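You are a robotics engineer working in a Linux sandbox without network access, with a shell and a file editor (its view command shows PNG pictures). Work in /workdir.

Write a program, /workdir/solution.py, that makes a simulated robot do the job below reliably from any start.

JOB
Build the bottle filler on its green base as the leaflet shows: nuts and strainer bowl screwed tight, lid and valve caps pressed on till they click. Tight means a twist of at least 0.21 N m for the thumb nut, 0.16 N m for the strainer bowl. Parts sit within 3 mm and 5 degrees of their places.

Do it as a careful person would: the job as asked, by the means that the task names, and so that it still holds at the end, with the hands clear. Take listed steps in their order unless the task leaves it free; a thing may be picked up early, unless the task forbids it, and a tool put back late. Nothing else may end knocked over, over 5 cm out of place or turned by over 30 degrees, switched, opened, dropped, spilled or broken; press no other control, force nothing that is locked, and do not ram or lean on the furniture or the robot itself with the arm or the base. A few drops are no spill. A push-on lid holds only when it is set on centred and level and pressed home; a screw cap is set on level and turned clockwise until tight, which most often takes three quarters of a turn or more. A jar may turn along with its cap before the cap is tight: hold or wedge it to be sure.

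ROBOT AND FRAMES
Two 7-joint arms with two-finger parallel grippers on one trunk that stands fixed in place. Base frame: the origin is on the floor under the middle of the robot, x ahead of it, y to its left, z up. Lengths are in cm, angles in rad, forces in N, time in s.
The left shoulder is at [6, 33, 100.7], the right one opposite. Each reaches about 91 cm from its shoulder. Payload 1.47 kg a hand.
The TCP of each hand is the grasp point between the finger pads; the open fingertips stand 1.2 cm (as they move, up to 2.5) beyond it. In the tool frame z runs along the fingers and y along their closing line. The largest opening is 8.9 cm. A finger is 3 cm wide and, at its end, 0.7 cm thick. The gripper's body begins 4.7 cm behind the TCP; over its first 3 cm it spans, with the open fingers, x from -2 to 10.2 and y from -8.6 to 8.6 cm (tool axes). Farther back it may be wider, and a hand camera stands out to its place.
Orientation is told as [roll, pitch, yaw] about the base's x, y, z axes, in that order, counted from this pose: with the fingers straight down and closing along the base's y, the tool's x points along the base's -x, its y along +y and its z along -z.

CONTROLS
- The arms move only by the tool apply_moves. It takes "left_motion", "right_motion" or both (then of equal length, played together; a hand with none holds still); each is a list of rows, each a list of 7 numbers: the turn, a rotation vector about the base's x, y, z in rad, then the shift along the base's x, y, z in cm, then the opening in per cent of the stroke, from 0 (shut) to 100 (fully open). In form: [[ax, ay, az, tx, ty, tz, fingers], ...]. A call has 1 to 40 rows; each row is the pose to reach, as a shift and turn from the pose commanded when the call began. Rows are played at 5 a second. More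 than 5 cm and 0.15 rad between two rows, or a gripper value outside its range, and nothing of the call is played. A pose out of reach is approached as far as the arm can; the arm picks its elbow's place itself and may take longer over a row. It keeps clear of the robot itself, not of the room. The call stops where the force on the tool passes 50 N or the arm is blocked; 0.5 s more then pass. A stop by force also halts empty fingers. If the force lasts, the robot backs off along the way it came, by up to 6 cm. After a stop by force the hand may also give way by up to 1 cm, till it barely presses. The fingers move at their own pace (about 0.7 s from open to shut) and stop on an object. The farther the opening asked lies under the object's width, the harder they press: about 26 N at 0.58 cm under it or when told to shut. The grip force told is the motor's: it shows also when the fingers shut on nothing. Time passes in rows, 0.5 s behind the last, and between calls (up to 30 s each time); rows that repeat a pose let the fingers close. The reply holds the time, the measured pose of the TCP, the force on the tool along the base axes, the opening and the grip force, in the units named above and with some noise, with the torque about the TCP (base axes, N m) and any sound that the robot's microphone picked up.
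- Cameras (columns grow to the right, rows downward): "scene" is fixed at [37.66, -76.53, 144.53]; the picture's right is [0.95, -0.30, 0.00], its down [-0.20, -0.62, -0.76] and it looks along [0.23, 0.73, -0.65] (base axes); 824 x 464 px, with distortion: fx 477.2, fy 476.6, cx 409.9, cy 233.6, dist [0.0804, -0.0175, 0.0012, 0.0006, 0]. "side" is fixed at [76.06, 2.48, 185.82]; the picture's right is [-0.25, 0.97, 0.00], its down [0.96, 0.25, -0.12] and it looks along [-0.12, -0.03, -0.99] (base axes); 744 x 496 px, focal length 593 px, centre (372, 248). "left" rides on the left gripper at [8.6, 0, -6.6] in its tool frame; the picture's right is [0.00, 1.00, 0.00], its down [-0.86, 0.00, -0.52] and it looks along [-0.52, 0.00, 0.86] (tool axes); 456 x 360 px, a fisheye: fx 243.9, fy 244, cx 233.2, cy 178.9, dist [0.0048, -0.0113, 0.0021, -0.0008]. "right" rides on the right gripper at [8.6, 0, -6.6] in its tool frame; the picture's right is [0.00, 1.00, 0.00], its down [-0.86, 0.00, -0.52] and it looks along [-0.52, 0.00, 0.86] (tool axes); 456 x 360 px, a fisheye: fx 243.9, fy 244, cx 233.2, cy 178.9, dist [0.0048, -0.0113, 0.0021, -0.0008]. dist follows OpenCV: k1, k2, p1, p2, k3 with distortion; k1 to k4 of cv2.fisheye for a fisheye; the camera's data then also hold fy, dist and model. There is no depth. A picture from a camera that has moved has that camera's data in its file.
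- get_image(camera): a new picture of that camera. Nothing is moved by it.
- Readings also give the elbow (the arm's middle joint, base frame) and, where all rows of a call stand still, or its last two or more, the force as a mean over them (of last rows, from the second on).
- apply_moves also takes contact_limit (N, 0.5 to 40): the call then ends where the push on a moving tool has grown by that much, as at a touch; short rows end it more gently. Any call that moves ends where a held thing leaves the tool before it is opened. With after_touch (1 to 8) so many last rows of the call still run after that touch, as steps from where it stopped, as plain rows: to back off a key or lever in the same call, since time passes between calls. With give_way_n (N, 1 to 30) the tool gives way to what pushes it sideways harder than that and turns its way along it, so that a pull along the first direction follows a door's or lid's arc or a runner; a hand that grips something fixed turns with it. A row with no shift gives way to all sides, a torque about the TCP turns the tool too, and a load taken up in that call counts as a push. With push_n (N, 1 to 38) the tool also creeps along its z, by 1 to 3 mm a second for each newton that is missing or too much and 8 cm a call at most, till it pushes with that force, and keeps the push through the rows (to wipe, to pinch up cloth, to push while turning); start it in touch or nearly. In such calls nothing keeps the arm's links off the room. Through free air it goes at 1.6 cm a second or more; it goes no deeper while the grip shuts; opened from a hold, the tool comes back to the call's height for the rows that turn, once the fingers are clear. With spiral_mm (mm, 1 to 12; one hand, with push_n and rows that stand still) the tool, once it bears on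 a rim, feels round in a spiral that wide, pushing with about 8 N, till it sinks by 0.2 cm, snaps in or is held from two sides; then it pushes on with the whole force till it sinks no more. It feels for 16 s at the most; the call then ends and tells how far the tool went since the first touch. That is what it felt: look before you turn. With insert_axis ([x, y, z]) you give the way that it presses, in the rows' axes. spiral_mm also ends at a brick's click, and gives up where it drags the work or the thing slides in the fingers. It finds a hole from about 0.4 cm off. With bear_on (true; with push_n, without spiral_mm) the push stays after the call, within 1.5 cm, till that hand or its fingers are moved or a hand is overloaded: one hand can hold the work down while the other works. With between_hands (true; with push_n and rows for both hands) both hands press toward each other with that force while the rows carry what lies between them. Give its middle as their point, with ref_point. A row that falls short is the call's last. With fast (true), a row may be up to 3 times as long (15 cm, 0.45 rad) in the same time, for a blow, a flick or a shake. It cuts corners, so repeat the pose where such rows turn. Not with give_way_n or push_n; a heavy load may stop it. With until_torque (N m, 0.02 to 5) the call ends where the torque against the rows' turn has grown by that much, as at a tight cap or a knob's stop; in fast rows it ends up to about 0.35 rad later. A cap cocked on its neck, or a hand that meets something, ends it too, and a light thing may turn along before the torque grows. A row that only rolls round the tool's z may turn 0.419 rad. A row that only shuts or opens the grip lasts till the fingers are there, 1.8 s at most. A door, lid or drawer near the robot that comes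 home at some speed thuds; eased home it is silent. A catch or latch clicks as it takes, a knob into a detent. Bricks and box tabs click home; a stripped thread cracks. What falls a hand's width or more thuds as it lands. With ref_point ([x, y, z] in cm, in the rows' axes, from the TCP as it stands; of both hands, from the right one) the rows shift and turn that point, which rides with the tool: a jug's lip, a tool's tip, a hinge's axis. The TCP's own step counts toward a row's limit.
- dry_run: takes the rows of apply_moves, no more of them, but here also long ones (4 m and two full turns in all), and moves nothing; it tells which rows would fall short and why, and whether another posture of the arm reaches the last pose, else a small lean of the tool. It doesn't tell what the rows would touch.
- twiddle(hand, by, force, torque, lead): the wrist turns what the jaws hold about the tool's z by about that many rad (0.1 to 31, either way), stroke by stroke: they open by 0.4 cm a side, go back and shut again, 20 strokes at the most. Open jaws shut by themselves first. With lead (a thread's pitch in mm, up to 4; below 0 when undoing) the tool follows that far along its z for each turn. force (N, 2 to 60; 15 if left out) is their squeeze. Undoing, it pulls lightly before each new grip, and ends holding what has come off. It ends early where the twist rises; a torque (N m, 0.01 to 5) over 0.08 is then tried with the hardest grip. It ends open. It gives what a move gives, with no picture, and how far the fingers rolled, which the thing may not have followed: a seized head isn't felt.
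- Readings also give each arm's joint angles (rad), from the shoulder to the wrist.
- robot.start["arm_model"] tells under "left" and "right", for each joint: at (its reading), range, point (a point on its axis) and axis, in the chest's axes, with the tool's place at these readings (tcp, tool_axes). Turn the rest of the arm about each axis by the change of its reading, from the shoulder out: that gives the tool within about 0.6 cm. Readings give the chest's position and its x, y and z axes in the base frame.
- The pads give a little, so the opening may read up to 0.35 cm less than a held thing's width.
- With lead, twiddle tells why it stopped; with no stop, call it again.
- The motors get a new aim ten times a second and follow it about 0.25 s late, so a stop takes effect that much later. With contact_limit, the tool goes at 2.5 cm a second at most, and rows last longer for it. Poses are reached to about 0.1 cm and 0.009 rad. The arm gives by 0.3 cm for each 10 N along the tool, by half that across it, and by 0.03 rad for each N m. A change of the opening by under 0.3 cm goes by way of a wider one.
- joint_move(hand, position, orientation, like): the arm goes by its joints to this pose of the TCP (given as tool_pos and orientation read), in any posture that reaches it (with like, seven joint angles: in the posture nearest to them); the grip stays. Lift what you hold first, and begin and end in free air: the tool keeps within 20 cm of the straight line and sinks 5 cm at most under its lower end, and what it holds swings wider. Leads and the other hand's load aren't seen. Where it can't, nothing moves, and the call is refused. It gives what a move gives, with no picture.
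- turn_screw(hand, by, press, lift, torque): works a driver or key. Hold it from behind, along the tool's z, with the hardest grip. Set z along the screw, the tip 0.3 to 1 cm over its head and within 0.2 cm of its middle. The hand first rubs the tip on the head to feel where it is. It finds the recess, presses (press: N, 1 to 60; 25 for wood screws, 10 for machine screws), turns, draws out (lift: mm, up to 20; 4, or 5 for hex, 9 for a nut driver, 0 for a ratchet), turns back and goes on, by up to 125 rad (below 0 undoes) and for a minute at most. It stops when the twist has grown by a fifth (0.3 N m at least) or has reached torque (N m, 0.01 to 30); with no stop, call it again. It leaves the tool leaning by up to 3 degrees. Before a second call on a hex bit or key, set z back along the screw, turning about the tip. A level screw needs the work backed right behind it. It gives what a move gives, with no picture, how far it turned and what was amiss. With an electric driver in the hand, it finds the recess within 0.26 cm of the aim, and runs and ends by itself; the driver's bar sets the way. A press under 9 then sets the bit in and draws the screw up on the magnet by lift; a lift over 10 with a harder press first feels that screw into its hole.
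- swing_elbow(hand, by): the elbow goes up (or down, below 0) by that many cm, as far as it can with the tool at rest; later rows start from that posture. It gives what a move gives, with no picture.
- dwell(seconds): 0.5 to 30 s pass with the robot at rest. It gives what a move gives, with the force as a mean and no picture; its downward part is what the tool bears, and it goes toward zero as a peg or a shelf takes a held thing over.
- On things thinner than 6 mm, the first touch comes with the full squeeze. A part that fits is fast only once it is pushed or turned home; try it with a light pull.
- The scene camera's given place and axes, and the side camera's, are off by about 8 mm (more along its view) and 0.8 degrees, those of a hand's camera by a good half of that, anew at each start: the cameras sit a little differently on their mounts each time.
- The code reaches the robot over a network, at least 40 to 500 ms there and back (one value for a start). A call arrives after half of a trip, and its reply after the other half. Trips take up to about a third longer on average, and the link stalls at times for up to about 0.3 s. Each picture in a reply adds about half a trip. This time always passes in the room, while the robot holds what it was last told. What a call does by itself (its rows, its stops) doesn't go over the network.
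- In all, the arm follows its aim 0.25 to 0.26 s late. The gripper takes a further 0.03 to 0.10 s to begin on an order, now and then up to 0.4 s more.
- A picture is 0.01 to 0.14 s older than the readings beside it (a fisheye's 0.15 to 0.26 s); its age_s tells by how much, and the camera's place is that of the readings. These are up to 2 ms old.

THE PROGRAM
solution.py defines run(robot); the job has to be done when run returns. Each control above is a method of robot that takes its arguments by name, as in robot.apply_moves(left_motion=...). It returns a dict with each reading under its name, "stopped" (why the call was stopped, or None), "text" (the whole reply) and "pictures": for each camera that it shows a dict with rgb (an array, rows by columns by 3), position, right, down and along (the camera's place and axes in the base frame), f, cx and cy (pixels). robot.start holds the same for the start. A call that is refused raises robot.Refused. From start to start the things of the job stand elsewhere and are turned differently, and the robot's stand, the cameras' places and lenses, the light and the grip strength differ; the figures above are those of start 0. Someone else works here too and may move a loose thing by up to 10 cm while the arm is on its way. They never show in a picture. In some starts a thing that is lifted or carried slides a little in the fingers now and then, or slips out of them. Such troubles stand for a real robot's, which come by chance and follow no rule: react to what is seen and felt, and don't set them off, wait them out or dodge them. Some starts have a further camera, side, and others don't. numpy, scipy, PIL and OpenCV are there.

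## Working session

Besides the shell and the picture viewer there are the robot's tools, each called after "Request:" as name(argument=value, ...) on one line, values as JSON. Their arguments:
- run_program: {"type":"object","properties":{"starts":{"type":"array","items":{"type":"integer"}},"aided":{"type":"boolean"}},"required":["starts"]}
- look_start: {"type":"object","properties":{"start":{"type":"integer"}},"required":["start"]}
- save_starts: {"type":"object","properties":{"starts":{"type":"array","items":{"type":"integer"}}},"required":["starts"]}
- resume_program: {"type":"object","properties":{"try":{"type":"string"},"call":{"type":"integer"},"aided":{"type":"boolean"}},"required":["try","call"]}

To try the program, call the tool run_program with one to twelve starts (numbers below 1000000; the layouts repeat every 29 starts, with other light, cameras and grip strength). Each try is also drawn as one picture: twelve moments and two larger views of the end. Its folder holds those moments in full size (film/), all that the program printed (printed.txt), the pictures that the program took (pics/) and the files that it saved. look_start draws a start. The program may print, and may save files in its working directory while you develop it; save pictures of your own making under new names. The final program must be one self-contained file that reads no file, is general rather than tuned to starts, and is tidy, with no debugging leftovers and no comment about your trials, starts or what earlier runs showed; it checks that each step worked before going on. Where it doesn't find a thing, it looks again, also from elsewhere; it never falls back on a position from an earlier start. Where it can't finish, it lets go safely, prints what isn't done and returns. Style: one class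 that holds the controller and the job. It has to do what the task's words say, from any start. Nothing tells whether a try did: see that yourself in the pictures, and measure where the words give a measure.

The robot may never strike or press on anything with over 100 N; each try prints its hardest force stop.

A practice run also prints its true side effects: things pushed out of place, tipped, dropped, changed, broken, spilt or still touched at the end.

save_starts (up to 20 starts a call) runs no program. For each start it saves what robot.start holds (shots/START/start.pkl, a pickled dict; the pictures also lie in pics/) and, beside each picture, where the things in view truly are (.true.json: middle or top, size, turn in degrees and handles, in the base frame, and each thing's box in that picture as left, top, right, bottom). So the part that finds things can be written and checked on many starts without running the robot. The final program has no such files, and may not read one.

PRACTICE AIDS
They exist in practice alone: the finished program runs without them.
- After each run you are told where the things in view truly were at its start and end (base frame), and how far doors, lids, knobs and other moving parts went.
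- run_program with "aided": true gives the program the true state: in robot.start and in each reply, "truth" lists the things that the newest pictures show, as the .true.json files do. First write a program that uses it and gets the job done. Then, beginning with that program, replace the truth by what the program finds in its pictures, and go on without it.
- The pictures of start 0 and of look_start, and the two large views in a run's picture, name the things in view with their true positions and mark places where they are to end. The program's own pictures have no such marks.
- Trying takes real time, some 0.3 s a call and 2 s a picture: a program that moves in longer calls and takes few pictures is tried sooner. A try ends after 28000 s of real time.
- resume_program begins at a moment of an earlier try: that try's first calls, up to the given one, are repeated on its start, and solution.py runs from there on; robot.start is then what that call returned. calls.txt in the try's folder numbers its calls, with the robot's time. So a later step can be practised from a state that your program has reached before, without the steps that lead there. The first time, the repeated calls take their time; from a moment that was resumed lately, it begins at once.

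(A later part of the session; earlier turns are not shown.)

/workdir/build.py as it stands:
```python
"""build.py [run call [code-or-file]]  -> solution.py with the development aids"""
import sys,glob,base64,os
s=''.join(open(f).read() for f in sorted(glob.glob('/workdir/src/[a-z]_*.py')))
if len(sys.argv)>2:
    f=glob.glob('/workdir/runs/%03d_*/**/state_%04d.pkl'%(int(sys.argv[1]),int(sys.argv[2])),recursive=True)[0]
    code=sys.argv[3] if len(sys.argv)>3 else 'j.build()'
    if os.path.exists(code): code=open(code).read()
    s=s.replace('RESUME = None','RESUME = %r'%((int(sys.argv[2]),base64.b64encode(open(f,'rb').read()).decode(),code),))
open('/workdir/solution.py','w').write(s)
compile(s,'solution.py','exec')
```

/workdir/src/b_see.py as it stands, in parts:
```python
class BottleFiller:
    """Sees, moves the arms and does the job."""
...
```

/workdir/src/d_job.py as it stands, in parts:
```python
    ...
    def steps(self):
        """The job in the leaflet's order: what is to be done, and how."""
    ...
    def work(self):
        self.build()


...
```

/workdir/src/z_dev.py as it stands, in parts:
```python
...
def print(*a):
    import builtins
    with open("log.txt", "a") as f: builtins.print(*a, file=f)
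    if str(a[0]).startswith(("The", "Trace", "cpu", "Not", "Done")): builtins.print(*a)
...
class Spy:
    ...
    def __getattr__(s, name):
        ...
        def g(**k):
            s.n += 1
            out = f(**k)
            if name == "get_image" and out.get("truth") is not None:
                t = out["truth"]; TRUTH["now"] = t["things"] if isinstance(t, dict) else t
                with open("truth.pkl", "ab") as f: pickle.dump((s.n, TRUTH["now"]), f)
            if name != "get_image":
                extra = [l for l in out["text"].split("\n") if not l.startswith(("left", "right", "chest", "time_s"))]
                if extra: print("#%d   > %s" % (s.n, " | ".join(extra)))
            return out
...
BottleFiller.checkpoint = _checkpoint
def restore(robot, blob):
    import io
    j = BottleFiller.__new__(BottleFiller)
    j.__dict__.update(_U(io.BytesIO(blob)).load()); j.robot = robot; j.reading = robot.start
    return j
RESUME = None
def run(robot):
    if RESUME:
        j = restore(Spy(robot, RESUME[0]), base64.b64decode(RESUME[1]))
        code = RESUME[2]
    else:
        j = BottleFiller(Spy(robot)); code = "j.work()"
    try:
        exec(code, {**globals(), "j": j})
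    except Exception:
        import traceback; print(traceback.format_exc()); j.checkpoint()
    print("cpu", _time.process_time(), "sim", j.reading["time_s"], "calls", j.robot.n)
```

Request:
run_program(starts=[0,2,3,4,5,6,7,8], aided=true)

```text
start 0: the program ran to its end; ended at 0 s after 0 calls; force stops 0; side effects: none; picture: runs/011_start0/film.png
truly, at the start (base frame, cm): drip pan middle [57.9, 32.0, 74.9], turned -90.0 degrees; bottle nest middle [65.6, 28.0, 75.4], turned -89.0 degrees; sample bottle middle [75.2, 40.5, 78.1], turned -56.0 degrees; sample bottle middle [72.9, 30.6, 78.1], turned -89.0 degrees; sample bottle middle [74.5, 22.8, 78.1], turned -90.0 degrees; filler column middle [73.0, -22.5, 83.1], turned -90.0 degrees; filler column middle [73.0, -27.7, 83.1], turned -90.0 degrees; manifold middle [56.5, 1.2, 75.9], turned -87.0 degrees; filling spout middle [73.0, -32.7, 79.3], turned -90.0 degrees; filling spout middle [73.0, -37.5, 79.3], turned -90.0 degrees; filling spout middle [73.0, -42.3, 79.3], turned -90.0 degrees; strainer middle [56.3, -32.5, 75.9], turned -75.0 degrees; thumb nut middle [80.9, -1.6, 74.8], turned -95.0 degrees; thumb nut middle [78.2, 5.4, 74.8], turned -98.0 degrees; valve cap middle [62.7, -26.0, 75.0], turned -90.0 degrees; valve cap middle [64.4, -33.4, 75.0], turned -93.0 degrees
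truly, at the end (base frame, cm): drip pan middle [57.9, 32.0, 74.9], turned -90.0 degrees; bottle nest middle [65.6, 28.0, 75.4], turned -89.0 degrees; sample bottle middle [75.2, 40.5, 78.1], turned -56.0 degrees; sample bottle middle [72.9, 30.6, 78.1], turned -89.0 degrees; sample bottle middle [74.5, 22.8, 78.1], turned -90.0 degrees; filler column middle [73.0, -22.5, 83.1], turned -90.0 degrees; filler column middle [73.0, -27.7, 83.1], turned -90.0 degrees; manifold middle [56.5, 1.2, 75.9], turned -87.0 degrees; filling spout middle [73.0, -32.7, 79.3], turned -90.0 degrees; filling spout middle [73.0, -37.5, 79.3], turned -90.0 degrees; filling spout middle [73.0, -42.3, 79.3], turned -90.0 degrees; strainer middle [56.3, -32.5, 75.9], turned -75.0 degrees; thumb nut middle [80.9, -1.6, 74.8], turned -95.0 degrees; thumb nut middle [78.2, 5.4, 74.8], turned -98.0 degrees; valve cap middle [62.7, -26.0, 75.0], turned -90.0 degrees; valve cap middle [64.4, -33.4, 75.0], turned -93.0 degrees
Traceback (most recent call last):
  File "solution.py", line 1276, in run
    exec(code, {**globals(), "j": j})
    ~~~~^^^^^^^^^^^^^^^^^^^^^^^^^^^^^
  File "<string>", line 1, in <module>
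  File "solution.py", line 1199, in work
    self.build()
    ~~~~~~~~~~^^
  File "solution.py", line 1192, in build
    step()
    ~~~~^^
  File "solution.py", line 848, in survey
    self.call("joint_move", hand=hand, position=self.rest_pose(hand)[:3, 3].tolist(),
    ~~~~~~~~~^^^^^^^^^^^^^^^^^^^^^^^^^^^^^^^^^^^^^^^^^^^^^^^^^^^^^^^^^^^^^^^^^^^^^^^^
  File "solution.py", line 685, in call
    self.reading = getattr(self.robot, control)(**arguments)
                   ~~~~~~~~~~~~~~~~~~~~~~~~~~~~^^^^^^^^^^^^^
  File "solution.py", line 1243, in g
    out = f(**k)
          ^
UnboundLocalError: cannot access local variable 'f' where it is not associated with a value

cpu 0.812765842 sim 0.0 calls 1

start 2: the program ran to its end; ended at 0 s after 0 calls; force stops 0; side effects: none; picture: runs/011_start2/film.png
truly, at the start (base frame, cm): drip pan middle [56.9, 32.2, 74.9], turned -87.0 degrees; bottle nest middle [65.4, 31.6, 75.4], turned -97.0 degrees; sample bottle middle [73.2, 42.8, 78.1], turned -93.0 degrees; sample bottle middle [77.9, 30.3, 78.1], turned -61.0 degrees; sample bottle middle [75.1, 22.9, 78.1], turned -91.0 degrees; filler column middle [73.0, -22.5, 83.1], turned -90.0 degrees; filler column middle [73.0, -27.7, 83.1], turned -90.0 degrees; manifold middle [55.4, 4.0, 75.9], turned -93.0 degrees; filling spout middle [73.0, -32.7, 79.3], turned -90.0 degrees; filling spout middle [73.0, -37.5, 79.3], turned -90.0 degrees; filling spout middle [73.0, -42.3, 79.3], turned -90.0 degrees; strainer middle [58.9, -31.4, 75.9], turned -113.0 degrees; thumb nut middle [82.4, 15.1, 74.8], turned -122.0 degrees; thumb nut middle [83.1, -1.6, 74.8], turned -77.0 degrees; valve cap middle [63.8, -20.4, 75.0], turned -82.0 degrees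; valve cap middle [67.0, -28.8, 75.0], turned -83.0 degrees
truly, at the end (base frame, cm): drip pan middle [56.9, 32.2, 74.9], turned -87.0 degrees; bottle nest middle [65.4, 31.6, 75.4], turned -97.0 degrees; sample bottle middle [73.2, 42.8, 78.1], turned -93.0 degrees; sample bottle middle [77.9, 30.3, 78.1], turned -61.0 degrees; sample bottle middle [75.1, 22.9, 78.1], turned -91.0 degrees; filler column middle [73.0, -22.5, 83.1], turned -90.0 degrees; filler column middle [73.0, -27.7, 83.1], turned -90.0 degrees; manifold middle [55.4, 4.0, 75.9], turned -93.0 degrees; filling spout middle [73.0, -32.7, 79.3], turned -90.0 degrees; filling spout middle [73.0, -37.5, 79.3], turned -90.0 degrees; filling spout middle [73.0, -42.3, 79.3], turned -90.0 degrees; strainer middle [58.9, -31.4, 75.9], turned -113.0 degrees; thumb nut middle [82.4, 15.1, 74.8], turned -122.0 degrees; thumb nut middle [83.1, -1.6, 74.8], turned -77.0 degrees; valve cap middle [63.8, -20.4, 75.0], turned -82.0 degrees; valve cap middle [67.0, -28.8, 75.0], turned -83.0 degrees
Traceback (most recent call last):
  File "solution.py", line 1276, in run
    exec(code, {**globals(), "j": j})
    ~~~~^^^^^^^^^^^^^^^^^^^^^^^^^^^^^
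  File "<string>", line 1, in <module>
  File "solution.py", line 1199, in work
    self.build()
    ~~~~~~~~~~^^
  File "solution.py", line 1192, in build
    step()
    ~~~~^^
  File "solution.py", line 848, in survey
    self.call("joint_move", hand=hand, position=self.rest_pose(hand)[:3, 3].tolist(),
    ~~~~~~~~~^^^^^^^^^^^^^^^^^^^^^^^^^^^^^^^^^^^^^^^^^^^^^^^^^^^^^^^^^^^^^^^^^^^^^^^^
  File "solution.py", line 685, in call
    self.reading = getattr(self.robot, control)(**arguments)
                   ~~~~~~~~~~~~~~~~~~~~~~~~~~~~^^^^^^^^^^^^^
  File "solution.py", line 1243, in g
    out = f(**k)
          ^
UnboundLocalError: cannot access local variable 'f' where it is not associated with a value

cpu 0.654511558 sim 0.0 calls 1

start 3: the program ran to its end; ended at 0 s after 0 calls; force stops 0; side effects: none; picture: runs/011_start3/film.png
truly, at the start (base frame, cm): drip pan middle [56.6, 33.3, 74.9], turned -90.0 degrees; bottle nest middle [66.1, 31.0, 75.4], turned -88.0 degrees; sample bottle middle [71.2, 42.9, 78.1], turned -98.0 degrees; sample bottle middle [76.7, 31.8, 78.1], turned -59.0 degrees; sample bottle middle [73.3, 21.6, 78.1], turned -77.0 degrees; filler column middle [73.0, -22.5, 83.1], turned -90.0 degrees; filler column middle [73.0, -27.7, 83.1], turned -90.0 degrees; manifold middle [56.0, -1.2, 75.9], turned -85.0 degrees; filling spout middle [73.0, -32.7, 79.3], turned -90.0 degrees; filling spout middle [73.0, -37.5, 79.3], turned -90.0 degrees; filling spout middle [73.0, -42.3, 79.3], turned -90.0 degrees; strainer middle [59.4, -31.7, 75.9], turned -78.0 degrees; thumb nut middle [78.5, 13.5, 74.8], turned -107.0 degrees; thumb nut middle [85.0, 1.0, 74.8], turned -61.0 degrees; valve cap middle [66.1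, -23.1, 75.0], turned -70.0 degrees; valve cap middle [78.7, -17.6, 75.0], turned -129.0 degrees
truly, at the end (base frame, cm): drip pan middle [56.6, 33.3, 74.9], turned -90.0 degrees; bottle nest middle [66.1, 31.0, 75.4], turned -88.0 degrees; sample bottle middle [71.2, 42.9, 78.1], turned -98.0 degrees; sample bottle middle [76.7, 31.8, 78.1], turned -59.0 degrees; sample bottle middle [73.3, 21.6, 78.1], turned -77.0 degrees; filler column middle [73.0, -22.5, 83.1], turned -90.0 degrees; filler column middle [73.0, -27.7, 83.1], turned -90.0 degrees; manifold middle [56.0, -1.2, 75.9], turned -85.0 degrees; filling spout middle [73.0, -32.7, 79.3], turned -90.0 degrees; filling spout middle [73.0, -37.5, 79.3], turned -90.0 degrees; filling spout middle [73.0, -42.3, 79.3], turned -90.0 degrees; strainer middle [59.4, -31.7, 75.9], turned -78.0 degrees; thumb nut middle [78.5, 13.5, 74.8], turned -107.0 degrees; thumb nut middle [85.0, 1.0, 74.8], turned -61.0 degrees; valve cap middle [66.1, -23.1, 75.0], turned -70.0 degrees; valve cap middle [78.7, -17.6, 75.0], turned -129.0 degrees
Traceback (most recent call last):
  File "solution.py", line 1276, in run
    exec(code, {**globals(), "j": j})
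    ~~~~^^^^^^^^^^^^^^^^^^^^^^^^^^^^^
  File "<string>", line 1, in <module>
  File "solution.py", line 1199, in work
    self.build()
    ~~~~~~~~~~^^
  File "solution.py", line 1192, in build
    step()
    ~~~~^^
  File "solution.py", line 848, in survey
    self.call("joint_move", hand=hand, position=self.rest_pose(hand)[:3, 3].tolist(),
    ~~~~~~~~~^^^^^^^^^^^^^^^^^^^^^^^^^^^^^^^^^^^^^^^^^^^^^^^^^^^^^^^^^^^^^^^^^^^^^^^^
  File "solution.py", line 685, in call
    self.reading = getattr(self.robot, control)(**arguments)
                   ~~~~~~~~~~~~~~~~~~~~~~~~~~~~^^^^^^^^^^^^^
  File "solution.py", line 1243, in g
    out = f(**k)
          ^
UnboundLocalError: cannot access local variable 'f' where it is not associated with a value

cpu 0.609194934 sim 0.0 calls 1

start 4: the program ran to its end; ended at 0 s after 0 calls; force stops 0; side effects: none; picture: runs/011_start4/film.png
truly, at the start (base frame, cm): drip pan middle [56.6, 33.3, 74.9], turned -95.0 degrees; bottle nest middle [65.6, 33.0, 75.4], turned -85.0 degrees; sample bottle middle [73.4, 37.7, 78.1], turned -123.0 degrees; sample bottle middle [78.8, 23.7, 78.1], turned -103.0 degrees; sample bottle middle [73.6, 22.9, 78.1], turned -96.0 degrees; filler column middle [73.0, -22.5, 83.1], turned -90.0 degrees; filler column middle [73.0, -27.7, 83.1], turned -90.0 degrees; manifold middle [57.7, -2.7, 75.9], turned -85.0 degrees; filling spout middle [73.0, -32.7, 79.3], turned -90.0 degrees; filling spout middle [73.0, -37.5, 79.3], turned -90.0 degrees; filling spout middle [73.0, -42.3, 79.3], turned -90.0 degrees; strainer middle [55.8, -33.0, 75.9], turned -91.0 degrees; thumb nut middle [79.7, 15.0, 74.8], turned -89.0 degrees; thumb nut middle [79.1, -9.7, 74.8], turned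 -122.0 degrees; valve cap middle [65.4, -25.2, 75.0], turned -100.0 degrees; valve cap middle [65.8, -32.1, 75.0], turned -73.0 degrees
truly, at the end (base frame, cm): drip pan middle [56.6, 33.3, 74.9], turned -95.0 degrees; bottle nest middle [65.6, 33.0, 75.4], turned -85.0 degrees; sample bottle middle [73.4, 37.7, 78.1], turned -123.0 degrees; sample bottle middle [78.8, 23.7, 78.1], turned -103.0 degrees; sample bottle middle [73.6, 22.9, 78.1], turned -96.0 degrees; filler column middle [73.0, -22.5, 83.1], turned -90.0 degrees; filler column middle [73.0, -27.7, 83.1], turned -90.0 degrees; manifold middle [57.7, -2.7, 75.9], turned -85.0 degrees; filling spout middle [73.0, -32.7, 79.3], turned -90.0 degrees; filling spout middle [73.0, -37.5, 79.3], turned -90.0 degrees; filling spout middle [73.0, -42.3, 79.3], turned -90.0 degrees; strainer middle [55.8, -33.0, 75.9], turned -91.0 degrees; thumb nut middle [79.7, 15.0, 74.8], turned -89.0 degrees; thumb nut middle [79.1, -9.7, 74.8], turned -122.0 degrees; valve cap middle [65.4, -25.2, 75.0], turned -100.0 degrees; valve cap middle [65.8, -32.1, 75.0], turned -73.0 degrees
Traceback (most recent call last):
  File "solution.py", line 1276, in run
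    exec(code, {**globals(), "j": j})
    ~~~~^^^^^^^^^^^^^^^^^^^^^^^^^^^^^
  File "<string>", line 1, in <module>
  File "solution.py", line 1199, in work
    self.build()
    ~~~~~~~~~~^^
  File "solution.py", line 1192, in build
    step()
    ~~~~^^
  File "solution.py", line 848, in survey
    self.call("joint_move", hand=hand, position=self.rest_pose(hand)[:3, 3].tolist(),
    ~~~~~~~~~^^^^^^^^^^^^^^^^^^^^^^^^^^^^^^^^^^^^^^^^^^^^^^^^^^^^^^^^^^^^^^^^^^^^^^^^
  File "solution.py", line 685, in call
    self.reading = getattr(self.robot, control)(**arguments)
                   ~~~~~~~~~~~~~~~~~~~~~~~~~~~~^^^^^^^^^^^^^
  File "solution.py", line 1243, in g
    out = f(**k)
          ^
UnboundLocalError: cannot access local variable 'f' where it is not associated with a value

cpu 0.633727269 sim 0.0 calls 1

start 5: the program ran to its end; ended at 0 s after 0 calls; force stops 0; side effects: none; picture: runs/011_start5/film.png
truly, at the start (base frame, cm): drip pan middle [58.2, 31.4, 74.9], turned -89.0 degrees; bottle nest middle [66.4, 33.3, 75.4], turned -91.0 degrees; sample bottle middle [72.6, 36.7, 78.1], turned -93.0 degrees; sample bottle middle [72.8, 29.4, 78.1], turned -109.0 degrees; sample bottle middle [74.0, 21.2, 78.1], turned -106.0 degrees; filler column middle [73.0, -22.5, 83.1], turned -90.0 degrees; filler column middle [73.0, -27.7, 83.1], turned -90.0 degrees; manifold middle [56.0, 2.6, 75.9], turned -81.0 degrees; filling spout middle [73.0, -32.7, 79.3], turned -90.0 degrees; filling spout middle [73.0, -37.5, 79.3], turned -90.0 degrees; filling spout middle [73.0, -42.3, 79.3], turned -90.0 degrees; strainer middle [56.7, -28.6, 75.9], turned -95.0 degrees; thumb nut middle [85.2, 6.9, 74.8], turned -88.0 degrees; thumb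 nut middle [78.8, -3.5, 74.8], turned -59.0 degrees; valve cap middle [66.7, -23.6, 75.0], turned -119.0 degrees; valve cap middle [64.6, -31.2, 75.0], turned -73.0 degrees
truly, at the end (base frame, cm): drip pan middle [58.2, 31.4, 74.9], turned -89.0 degrees; bottle nest middle [66.4, 33.3, 75.4], turned -91.0 degrees; sample bottle middle [72.6, 36.7, 78.1], turned -93.0 degrees; sample bottle middle [72.8, 29.4, 78.1], turned -109.0 degrees; sample bottle middle [74.0, 21.2, 78.1], turned -106.0 degrees; filler column middle [73.0, -22.5, 83.1], turned -90.0 degrees; filler column middle [73.0, -27.7, 83.1], turned -90.0 degrees; manifold middle [56.0, 2.6, 75.9], turned -81.0 degrees; filling spout middle [73.0, -32.7, 79.3], turned -90.0 degrees; filling spout middle [73.0, -37.5, 79.3], turned -90.0 degrees; filling spout middle [73.0, -42.3, 79.3], turned -90.0 degrees; strainer middle [56.7, -28.6, 75.9], turned -95.0 degrees; thumb nut middle [85.2, 6.9, 74.8], turned -88.0 degrees; thumb nut middle [78.8, -3.5, 74.8], turned -59.0 degrees; valve cap middle [66.7, -23.6, 75.0], turned -119.0 degrees; valve cap middle [64.6, -31.2, 75.0], turned -73.0 degrees
Traceback (most recent call last):
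  File "solution.py", line 1276, in run
    exec(code, {**globals(), "j": j})
    ~~~~^^^^^^^^^^^^^^^^^^^^^^^^^^^^^
  File "<string>", line 1, in <module>
  File "solution.py", line 1199, in work
    self.build()
    ~~~~~~~~~~^^
  File "solution.py", line 1192, in build
    step()
    ~~~~^^
  File "solution.py", line 848, in survey
    self.call("joint_move", hand=hand, position=self.rest_pose(hand)[:3, 3].tolist(),
    ~~~~~~~~~^^^^^^^^^^^^^^^^^^^^^^^^^^^^^^^^^^^^^^^^^^^^^^^^^^^^^^^^^^^^^^^^^^^^^^^^
  File "solution.py", line 685, in call
    self.reading = getattr(self.robot, control)(**arguments)
                   ~~~~~~~~~~~~~~~~~~~~~~~~~~~~^^^^^^^^^^^^^
  File "solution.py", line 1243, in g
    out = f(**k)
          ^
UnboundLocalError: cannot access local variable 'f' where it is not associated with a value

cpu 0.611318255 sim 0.0 calls 1

start 6: the program ran to its end; ended at 0 s after 0 calls; force stops 0; side effects: none; picture: runs/011_start6/film.png
truly, at the start (base frame, cm): drip pan middle [56.4, 28.6, 74.9], turned -89.0 degrees; bottle nest middle [66.1, 31.0, 75.4], turned -82.0 degrees; sample bottle middle [78.5, 38.2, 78.1], turned -90.0 degrees; sample bottle middle [80.0, 29.3, 78.1], turned -87.0 degrees; sample bottle middle [75.4, 26.9, 78.1], turned -93.0 degrees; filler column middle [73.0, -22.5, 83.1], turned -90.0 degrees; filler column middle [73.0, -27.7, 83.1], turned -90.0 degrees; manifold middle [59.2, -0.9, 75.9], turned -86.0 degrees; filling spout middle [73.0, -32.7, 79.3], turned -90.0 degrees; filling spout middle [73.0, -37.5, 79.3], turned -90.0 degrees; filling spout middle [73.0, -42.3, 79.3], turned -90.0 degrees; strainer middle [56.7, -33.1, 75.9], turned -84.0 degrees; thumb nut middle [79.7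, 17.5, 74.8], turned -68.0 degrees; thumb nut middle [78.5, 2.3, 74.8], turned -84.0 degrees; valve cap middle [66.0, -23.7, 75.0], turned -103.0 degrees; valve cap middle [66.5, -32.9, 75.0], turned -96.0 degrees
truly, at the end (base frame, cm): drip pan middle [56.4, 28.6, 74.9], turned -89.0 degrees; bottle nest middle [66.1, 31.0, 75.4], turned -82.0 degrees; sample bottle middle [78.5, 38.2, 78.1], turned -90.0 degrees; sample bottle middle [80.0, 29.3, 78.1], turned -87.0 degrees; sample bottle middle [75.4, 26.9, 78.1], turned -93.0 degrees; filler column middle [73.0, -22.5, 83.1], turned -90.0 degrees; filler column middle [73.0, -27.7, 83.1], turned -90.0 degrees; manifold middle [59.2, -0.9, 75.9], turned -86.0 degrees; filling spout middle [73.0, -32.7, 79.3], turned -90.0 degrees; filling spout middle [73.0, -37.5, 79.3], turned -90.0 degrees; filling spout middle [73.0, -42.3, 79.3], turned -90.0 degrees; strainer middle [56.7, -33.1, 75.9], turned -84.0 degrees; thumb nut middle [79.7, 17.5, 74.8], turned -68.0 degrees; thumb nut middle [78.5, 2.3, 74.8], turned -84.0 degrees; valve cap middle [66.0, -23.7, 75.0], turned -103.0 degrees; valve cap middle [66.5, -32.9, 75.0], turned -96.0 degrees
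Traceback (most recent call last):
  File "solution.py", line 1276, in run
    exec(code, {**globals(), "j": j})
    ~~~~^^^^^^^^^^^^^^^^^^^^^^^^^^^^^
  File "<string>", line 1, in <module>
  File "solution.py", line 1199, in work
    self.build()
    ~~~~~~~~~~^^
  File "solution.py", line 1192, in build
    step()
    ~~~~^^
  File "solution.py", line 848, in survey
    self.call("joint_move", hand=hand, position=self.rest_pose(hand)[:3, 3].tolist(),
    ~~~~~~~~~^^^^^^^^^^^^^^^^^^^^^^^^^^^^^^^^^^^^^^^^^^^^^^^^^^^^^^^^^^^^^^^^^^^^^^^^
  File "solution.py", line 685, in call
    self.reading = getattr(self.robot, control)(**arguments)
                   ~~~~~~~~~~~~~~~~~~~~~~~~~~~~^^^^^^^^^^^^^
  File "solution.py", line 1243, in g
    out = f(**k)
          ^
UnboundLocalError: cannot access local variable 'f' where it is not associated with a value

cpu 0.759250261 sim 0.0 calls 1

start 7: the program ran to its end; ended at 0 s after 0 calls; force stops 0; side effects: none; picture: runs/011_start7/film.png
truly, at the start (base frame, cm): drip pan middle [55.2, 32.0, 74.9], turned -90.0 degrees; bottle nest middle [67.5, 28.2, 75.4], turned -87.0 degrees; sample bottle middle [80.1, 36.4, 78.1], turned -128.0 degrees; sample bottle middle [79.4, 24.7, 78.1], turned -76.0 degrees; sample bottle middle [73.9, 28.8, 78.1], turned -95.0 degrees; filler column middle [73.0, -22.5, 83.1], turned -90.0 degrees; filler column middle [73.0, -27.7, 83.1], turned -90.0 degrees; manifold middle [58.5, 2.8, 75.9], turned -87.0 degrees; filling spout middle [73.0, -32.7, 79.3], turned -90.0 degrees; filling spout middle [73.0, -37.5, 79.3], turned -90.0 degrees; filling spout middle [73.0, -42.3, 79.3], turned -90.0 degrees; strainer middle [56.6, -25.6, 75.9], turned -90.0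 degrees; thumb nut middle [81.4, 15.2, 74.8], turned -72.0 degrees; thumb nut middle [83.5, -3.3, 74.8], turned -85.0 degrees; valve cap middle [67.9, -19.5, 75.0], turned -90.0 degrees; valve cap middle [65.4, -27.5, 75.0], turned -114.0 degrees
truly, at the end (base frame, cm): drip pan middle [55.2, 32.0, 74.9], turned -90.0 degrees; bottle nest middle [67.5, 28.2, 75.4], turned -87.0 degrees; sample bottle middle [80.1, 36.4, 78.1], turned -128.0 degrees; sample bottle middle [79.4, 24.7, 78.1], turned -76.0 degrees; sample bottle middle [73.9, 28.8, 78.1], turned -95.0 degrees; filler column middle [73.0, -22.5, 83.1], turned -90.0 degrees; filler column middle [73.0, -27.7, 83.1], turned -90.0 degrees; manifold middle [58.5, 2.8, 75.9], turned -87.0 degrees; filling spout middle [73.0, -32.7, 79.3], turned -90.0 degrees; filling spout middle [73.0, -37.5, 79.3], turned -90.0 degrees; filling spout middle [73.0, -42.3, 79.3], turned -90.0 degrees; strainer middle [56.6, -25.6, 75.9], turned -90.0 degrees; thumb nut middle [81.4, 15.2, 74.8], turned -72.0 degrees; thumb nut middle [83.5, -3.3, 74.8], turned -85.0 degrees; valve cap middle [67.9, -19.5, 75.0], turned -90.0 degrees; valve cap middle [65.4, -27.5, 75.0], turned -114.0 degrees
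Traceback (most recent call last):
  File "solution.py", line 1276, in run
    exec(code, {**globals(), "j": j})
    ~~~~^^^^^^^^^^^^^^^^^^^^^^^^^^^^^
  File "<string>", line 1, in <module>
  File "solution.py", line 1199, in work
    self.build()
    ~~~~~~~~~~^^
  File "solution.py", line 1192, in build
    step()
    ~~~~^^
  File "solution.py", line 848, in survey
    self.call("joint_move", hand=hand, position=self.rest_pose(hand)[:3, 3].tolist(),
    ~~~~~~~~~^^^^^^^^^^^^^^^^^^^^^^^^^^^^^^^^^^^^^^^^^^^^^^^^^^^^^^^^^^^^^^^^^^^^^^^^
  File "solution.py", line 685, in call
    self.reading = getattr(self.robot, control)(**arguments)
                   ~~~~~~~~~~~~~~~~~~~~~~~~~~~~^^^^^^^^^^^^^
  File "solution.py", line 1243, in g
    out = f(**k)
          ^
UnboundLocalError: cannot access local variable 'f' where it is not associated with a value

cpu 0.591156368 sim 0.0 calls 1

start 8: the program ran to its end; ended at 0 s after 0 calls; force stops 0; side effects: none; picture: runs/011_start8/film.png
truly, at the start (base frame, cm): drip pan middle [56.1, 31.4, 74.9], turned -97.0 degrees; bottle nest middle [65.5, 31.5, 75.4], turned -89.0 degrees; sample bottle middle [77.3, 38.4, 78.1], turned -103.0 degrees; sample bottle middle [71.8, 34.2, 78.1], turned -67.0 degrees; sample bottle middle [72.8, 25.2, 78.1], turned -113.0 degrees; filler column middle [73.0, -22.5, 83.1], turned -90.0 degrees; filler column middle [73.0, -27.7, 83.1], turned -90.0 degrees; manifold middle [58.6, 2.3, 75.9], turned -90.0 degrees; filling spout middle [73.0, -32.7, 79.3], turned -90.0 degrees; filling spout middle [73.0, -37.5, 79.3], turned -90.0 degrees; filling spout middle [73.0, -42.3, 79.3], turned -90.0 degrees; strainer middle [57.3, -32.9, 75.9], turned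 -68.0 degrees; thumb nut middle [82.8, 9.2, 74.8], turned -115.0 degrees; thumb nut middle [78.0, 1.0, 74.8], turned -72.0 degrees; valve cap middle [64.0, -19.8, 75.0], turned -106.0 degrees; valve cap middle [65.4, -28.7, 75.0], turned -116.0 degrees
truly, at the end (base frame, cm): drip pan middle [56.1, 31.4, 74.9], turned -97.0 degrees; bottle nest middle [65.5, 31.5, 75.4], turned -89.0 degrees; sample bottle middle [77.3, 38.4, 78.1], turned -103.0 degrees; sample bottle middle [71.8, 34.2, 78.1], turned -67.0 degrees; sample bottle middle [72.8, 25.2, 78.1], turned -113.0 degrees; filler column middle [73.0, -22.5, 83.1], turned -90.0 degrees; filler column middle [73.0, -27.7, 83.1], turned -90.0 degrees; manifold middle [58.6, 2.3, 75.9], turned -90.0 degrees; filling spout middle [73.0, -32.7, 79.3], turned -90.0 degrees; filling spout middle [73.0, -37.5, 79.3], turned -90.0 degrees; filling spout middle [73.0, -42.3, 79.3], turned -90.0 degrees; strainer middle [57.3, -32.9, 75.9], turned -68.0 degrees; thumb nut middle [82.8, 9.2, 74.8], turned -115.0 degrees; thumb nut middle [78.0, 1.0, 74.8], turned -72.0 degrees; valve cap middle [64.0, -19.8, 75.0], turned -106.0 degrees; valve cap middle [65.4, -28.7, 75.0], turned -116.0 degrees
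Traceback (most recent call last):
  File "solution.py", line 1276, in run
    exec(code, {**globals(), "j": j})
    ~~~~^^^^^^^^^^^^^^^^^^^^^^^^^^^^^
  File "<string>", line 1, in <module>
  File "solution.py", line 1199, in work
    self.build()
    ~~~~~~~~~~^^
  File "solution.py", line 1192, in build
    step()
    ~~~~^^
  File "solution.py", line 848, in survey
    self.call("joint_move", hand=hand, position=self.rest_pose(hand)[:3, 3].tolist(),
    ~~~~~~~~~^^^^^^^^^^^^^^^^^^^^^^^^^^^^^^^^^^^^^^^^^^^^^^^^^^^^^^^^^^^^^^^^^^^^^^^^
  File "solution.py", line 685, in call
    self.reading = getattr(self.robot, control)(**arguments)
                   ~~~~~~~~~~~~~~~~~~~~~~~~~~~~^^^^^^^^^^^^^
  File "solution.py", line 1243, in g
    out = f(**k)
          ^
UnboundLocalError: cannot access local variable 'f' where it is not associated with a value

cpu 0.858821208 sim 0.0 calls 1
```

```bash
cd /workdir; sed -i 's/with open("truth.pkl", "ab") as f: pickle.dump((s.n, TRUTH\["now"\]), f)/with open("truth.pkl", "ab") as ff: pickle.dump((s.n, TRUTH["now"]), ff)/' src/z_dev.py
python3 - <<'E'
p='src/z_dev.py'; s=open(p).read()
s=s.replace('code = "j.work()"','code = FRESH').replace('RESUME = None','RESUME = None\nFRESH = "j.work()"')
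s=s.replace('print(traceback.format_exc())','print("Trace " + traceback.format_exc()[-600:])')
s=s.replace('def restore(','''def _upto(self, n):
    for _, step in list(self.steps())[self.done:n]:
        step(); self.done += 1; self.checkpoint()
BottleFiller.upto = _upto
def restore(''')
open(p,'w').write(s)
p='build.py'; s=open(p).read()
s=s.replace("if len(sys.argv)>2:","if len(sys.argv)==2: s=s.replace('FRESH = \"j.work()\"','FRESH = %r'%sys.argv[1])\nif len(sys.argv)>2:")
s=s.replace("""f=glob.glob('/workdir/runs/%03d_*/**/state_%04d.pkl'%(int(sys.argv[1]),int(sys.argv[2])),recursive=True)[0]""","""f='/workdir/runs/%s/state_%04d.pkl'%(sys.argv[1],int(sys.argv[2]))""")
open(p,'w').write(s)
E
python3 build.py "j.upto(2)"; rm -rf runs/011_start[2-8]
```

```text
(no output)
```

Request:
run_program(starts=[0], aided=true)

```text
start 0: the program ran to its end; ended at 126 s after 72 calls; force stops 0; side effects: none; picture: runs/012_start0/film.png
truly, at the start (base frame, cm): drip pan middle [57.9, 32.0, 74.9], turned -90.0 degrees; bottle nest middle [65.6, 28.0, 75.4], turned -89.0 degrees; sample bottle middle [75.2, 40.5, 78.1], turned -56.0 degrees; sample bottle middle [72.9, 30.6, 78.1], turned -89.0 degrees; sample bottle middle [74.5, 22.8, 78.1], turned -90.0 degrees; filler column middle [73.0, -22.5, 83.1], turned -90.0 degrees; filler column middle [73.0, -27.7, 83.1], turned -90.0 degrees; manifold middle [56.5, 1.2, 75.9], turned -87.0 degrees; filling spout middle [73.0, -32.7, 79.3], turned -90.0 degrees; filling spout middle [73.0, -37.5, 79.3], turned -90.0 degrees; filling spout middle [73.0, -42.3, 79.3], turned -90.0 degrees; strainer middle [56.3, -32.5, 75.9], turned -75.0 degrees; thumb nut middle [80.9, -1.6, 74.8],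 turned -95.0 degrees; thumb nut middle [78.2, 5.4, 74.8], turned -98.0 degrees; valve cap middle [62.7, -26.0, 75.0], turned -90.0 degrees; valve cap middle [64.4, -33.4, 75.0], turned -93.0 degrees
truly, at the end (base frame, cm): drip pan middle [69.6, -2.4, 75.9], turned -90.0 degrees; bottle nest middle [65.6, 28.0, 75.4], turned -89.0 degrees; sample bottle middle [75.2, 40.5, 78.1], turned -56.0 degrees; sample bottle middle [72.9, 30.6, 78.1], turned -89.0 degrees; sample bottle middle [74.5, 22.8, 78.1], turned -90.0 degrees; filler column middle [73.0, -22.5, 83.1], turned -90.0 degrees; filler column middle [73.0, -27.7, 83.1], turned -90.0 degrees; manifold middle [56.5, 1.2, 75.9], turned -87.0 degrees; filling spout middle [73.0, -32.7, 79.3], turned -90.0 degrees; filling spout middle [73.0, -37.5, 79.3], turned -90.0 degrees; filling spout middle [73.0, -42.3, 79.3], turned -90.0 degrees; strainer middle [56.3, -32.5, 75.9], turned -75.0 degrees; thumb nut middle [80.9, -1.6, 74.8], turned -95.0 degrees; thumb nut middle [78.2, 5.4, 74.8], turned -98.0 degrees; valve cap middle [62.7, -26.0, 75.0], turned -90.0 degrees; valve cap middle [64.4, -33.4, 75.0], turned -93.0 degrees
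cpu 20.215057166 sim 125.3 calls 72
```

```bash
cd /workdir; cat runs/012_start0/log.txt | cut -c1-260; ls runs/012_start0 runs/012_start0/pics | tail -12
```

```text
#51 78s calibration [69.42  1.06 73.98  0.51 -0.19  0.34  0.61 -0.   -0.01  0.    0.17 -0.44  0.09 -0.   -0.   -0.01] 0.33
#51 78s plan left drip pan [57.79 31.89 73.98] rpy [0.  0.  0.8] {T[0.11 0.11 0.02] y0 t0} [-0.    0.17  3.33] ytr [90. 15.  0.] 0.00 10.97
#55 102s is there drip pan [57.79 31.89 73.98] rpy [0.  0.  0.8] {T[0.11 0.11 0.02] y0 t0} [[57.76 32.07 73.98] rpy [0.  0.  0.8] agree 0.76 n 170] [np.float64(1.0)]
#55 102s pick left drip pan [57.76 32.07 73.98] rpy [0.  0.  0.8] {T[ 0.14 -0.07  0.02] y0 t0} [57.79 32.05 80.3 ] ytr [90.8 15.   0. ]
#60 107s gripped 5.61 drip pan [57.73 32.07 73.98] rpy [0.  0.2 0.9] {T[ 0.07 -0.07  0.02] y0 t0} [[57.64 32.06 73.98] rpy [0.  0.2 1. ] agree 0.71 n 150] [[57.75 32.25 73.54] rpy [1.1 0.2 0.9] agree 0.74 n 152]
#65 118s held drip pan [69.54 -2.62 76.25] rpy [-0.1 -0.3  0.5] {T[-0.03  0.02 -0.05] y0 t0} 5.61 [ 0.    0.51 -0.   -0.01 -0.01 -0.01] [[69.46 -2.45 76.25] rpy [-0.6 -0.2  0.5] agree 0.88 n 119]
#65 118s support base [69.42  1.06 73.98] rpy [0.  0.  0.5] [[69.32  1.09 73.98] rpy [0.  0.  0.5] agree 0.82 n 120]
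#67   > stopped in row 10 (left hand): the force on the tool changed by as much as was asked; the commanded pose now lies on the row's line, as far along as the tool got
#67 121s down drip pan [69.56 -2.42 75.04] rpy [-0.1  0.2  0.5] {T[-0.07 -0.18  1.16] y0 t0} [-0.08  0.16 -0.03  0.12  0.02  0.05] [-0.7, -0.3, 1.1]
#68 121s held drip pan [69.56 -2.42 75.04] rpy [-0.1  0.2  0.5] {T[ 0.03  0.02 -0.04] y0 t0} 5.61 [ 0.   -0.25 -0.    0.25 -0.01 -0.  ] [[69.49 -2.54 75.06] rpy [0.2 0.2 0.4] agree 0.84 n 119]
#72 125s placed drip pan [69.49 -2.54 74.98] rpy [0.  0.  0.5] {T[0.11 0.14 0.02] y0 t0} [69.45 -2.44 74.98] rpy [0.  0.  0.5] [[69.42 -2.3  74.98] rpy [0.  0.  0.7] agree 0.98 n 170] [[69.42 -2.3  74.98] rpy [ 0.1 -0.2  0.7] agree 0.98 n 170]
cpu 20.215057166 sim 125.3 calls 72
063_left.json
063_left.png
068_left.json
068_left.png
074_left.json
074_left.png
081_left.json
081_left.png
085_left.json
085_left.png
089_left.json
089_left.png
```

```bash
cd /workdir; python3 build.py
```

```text
(no output)
```

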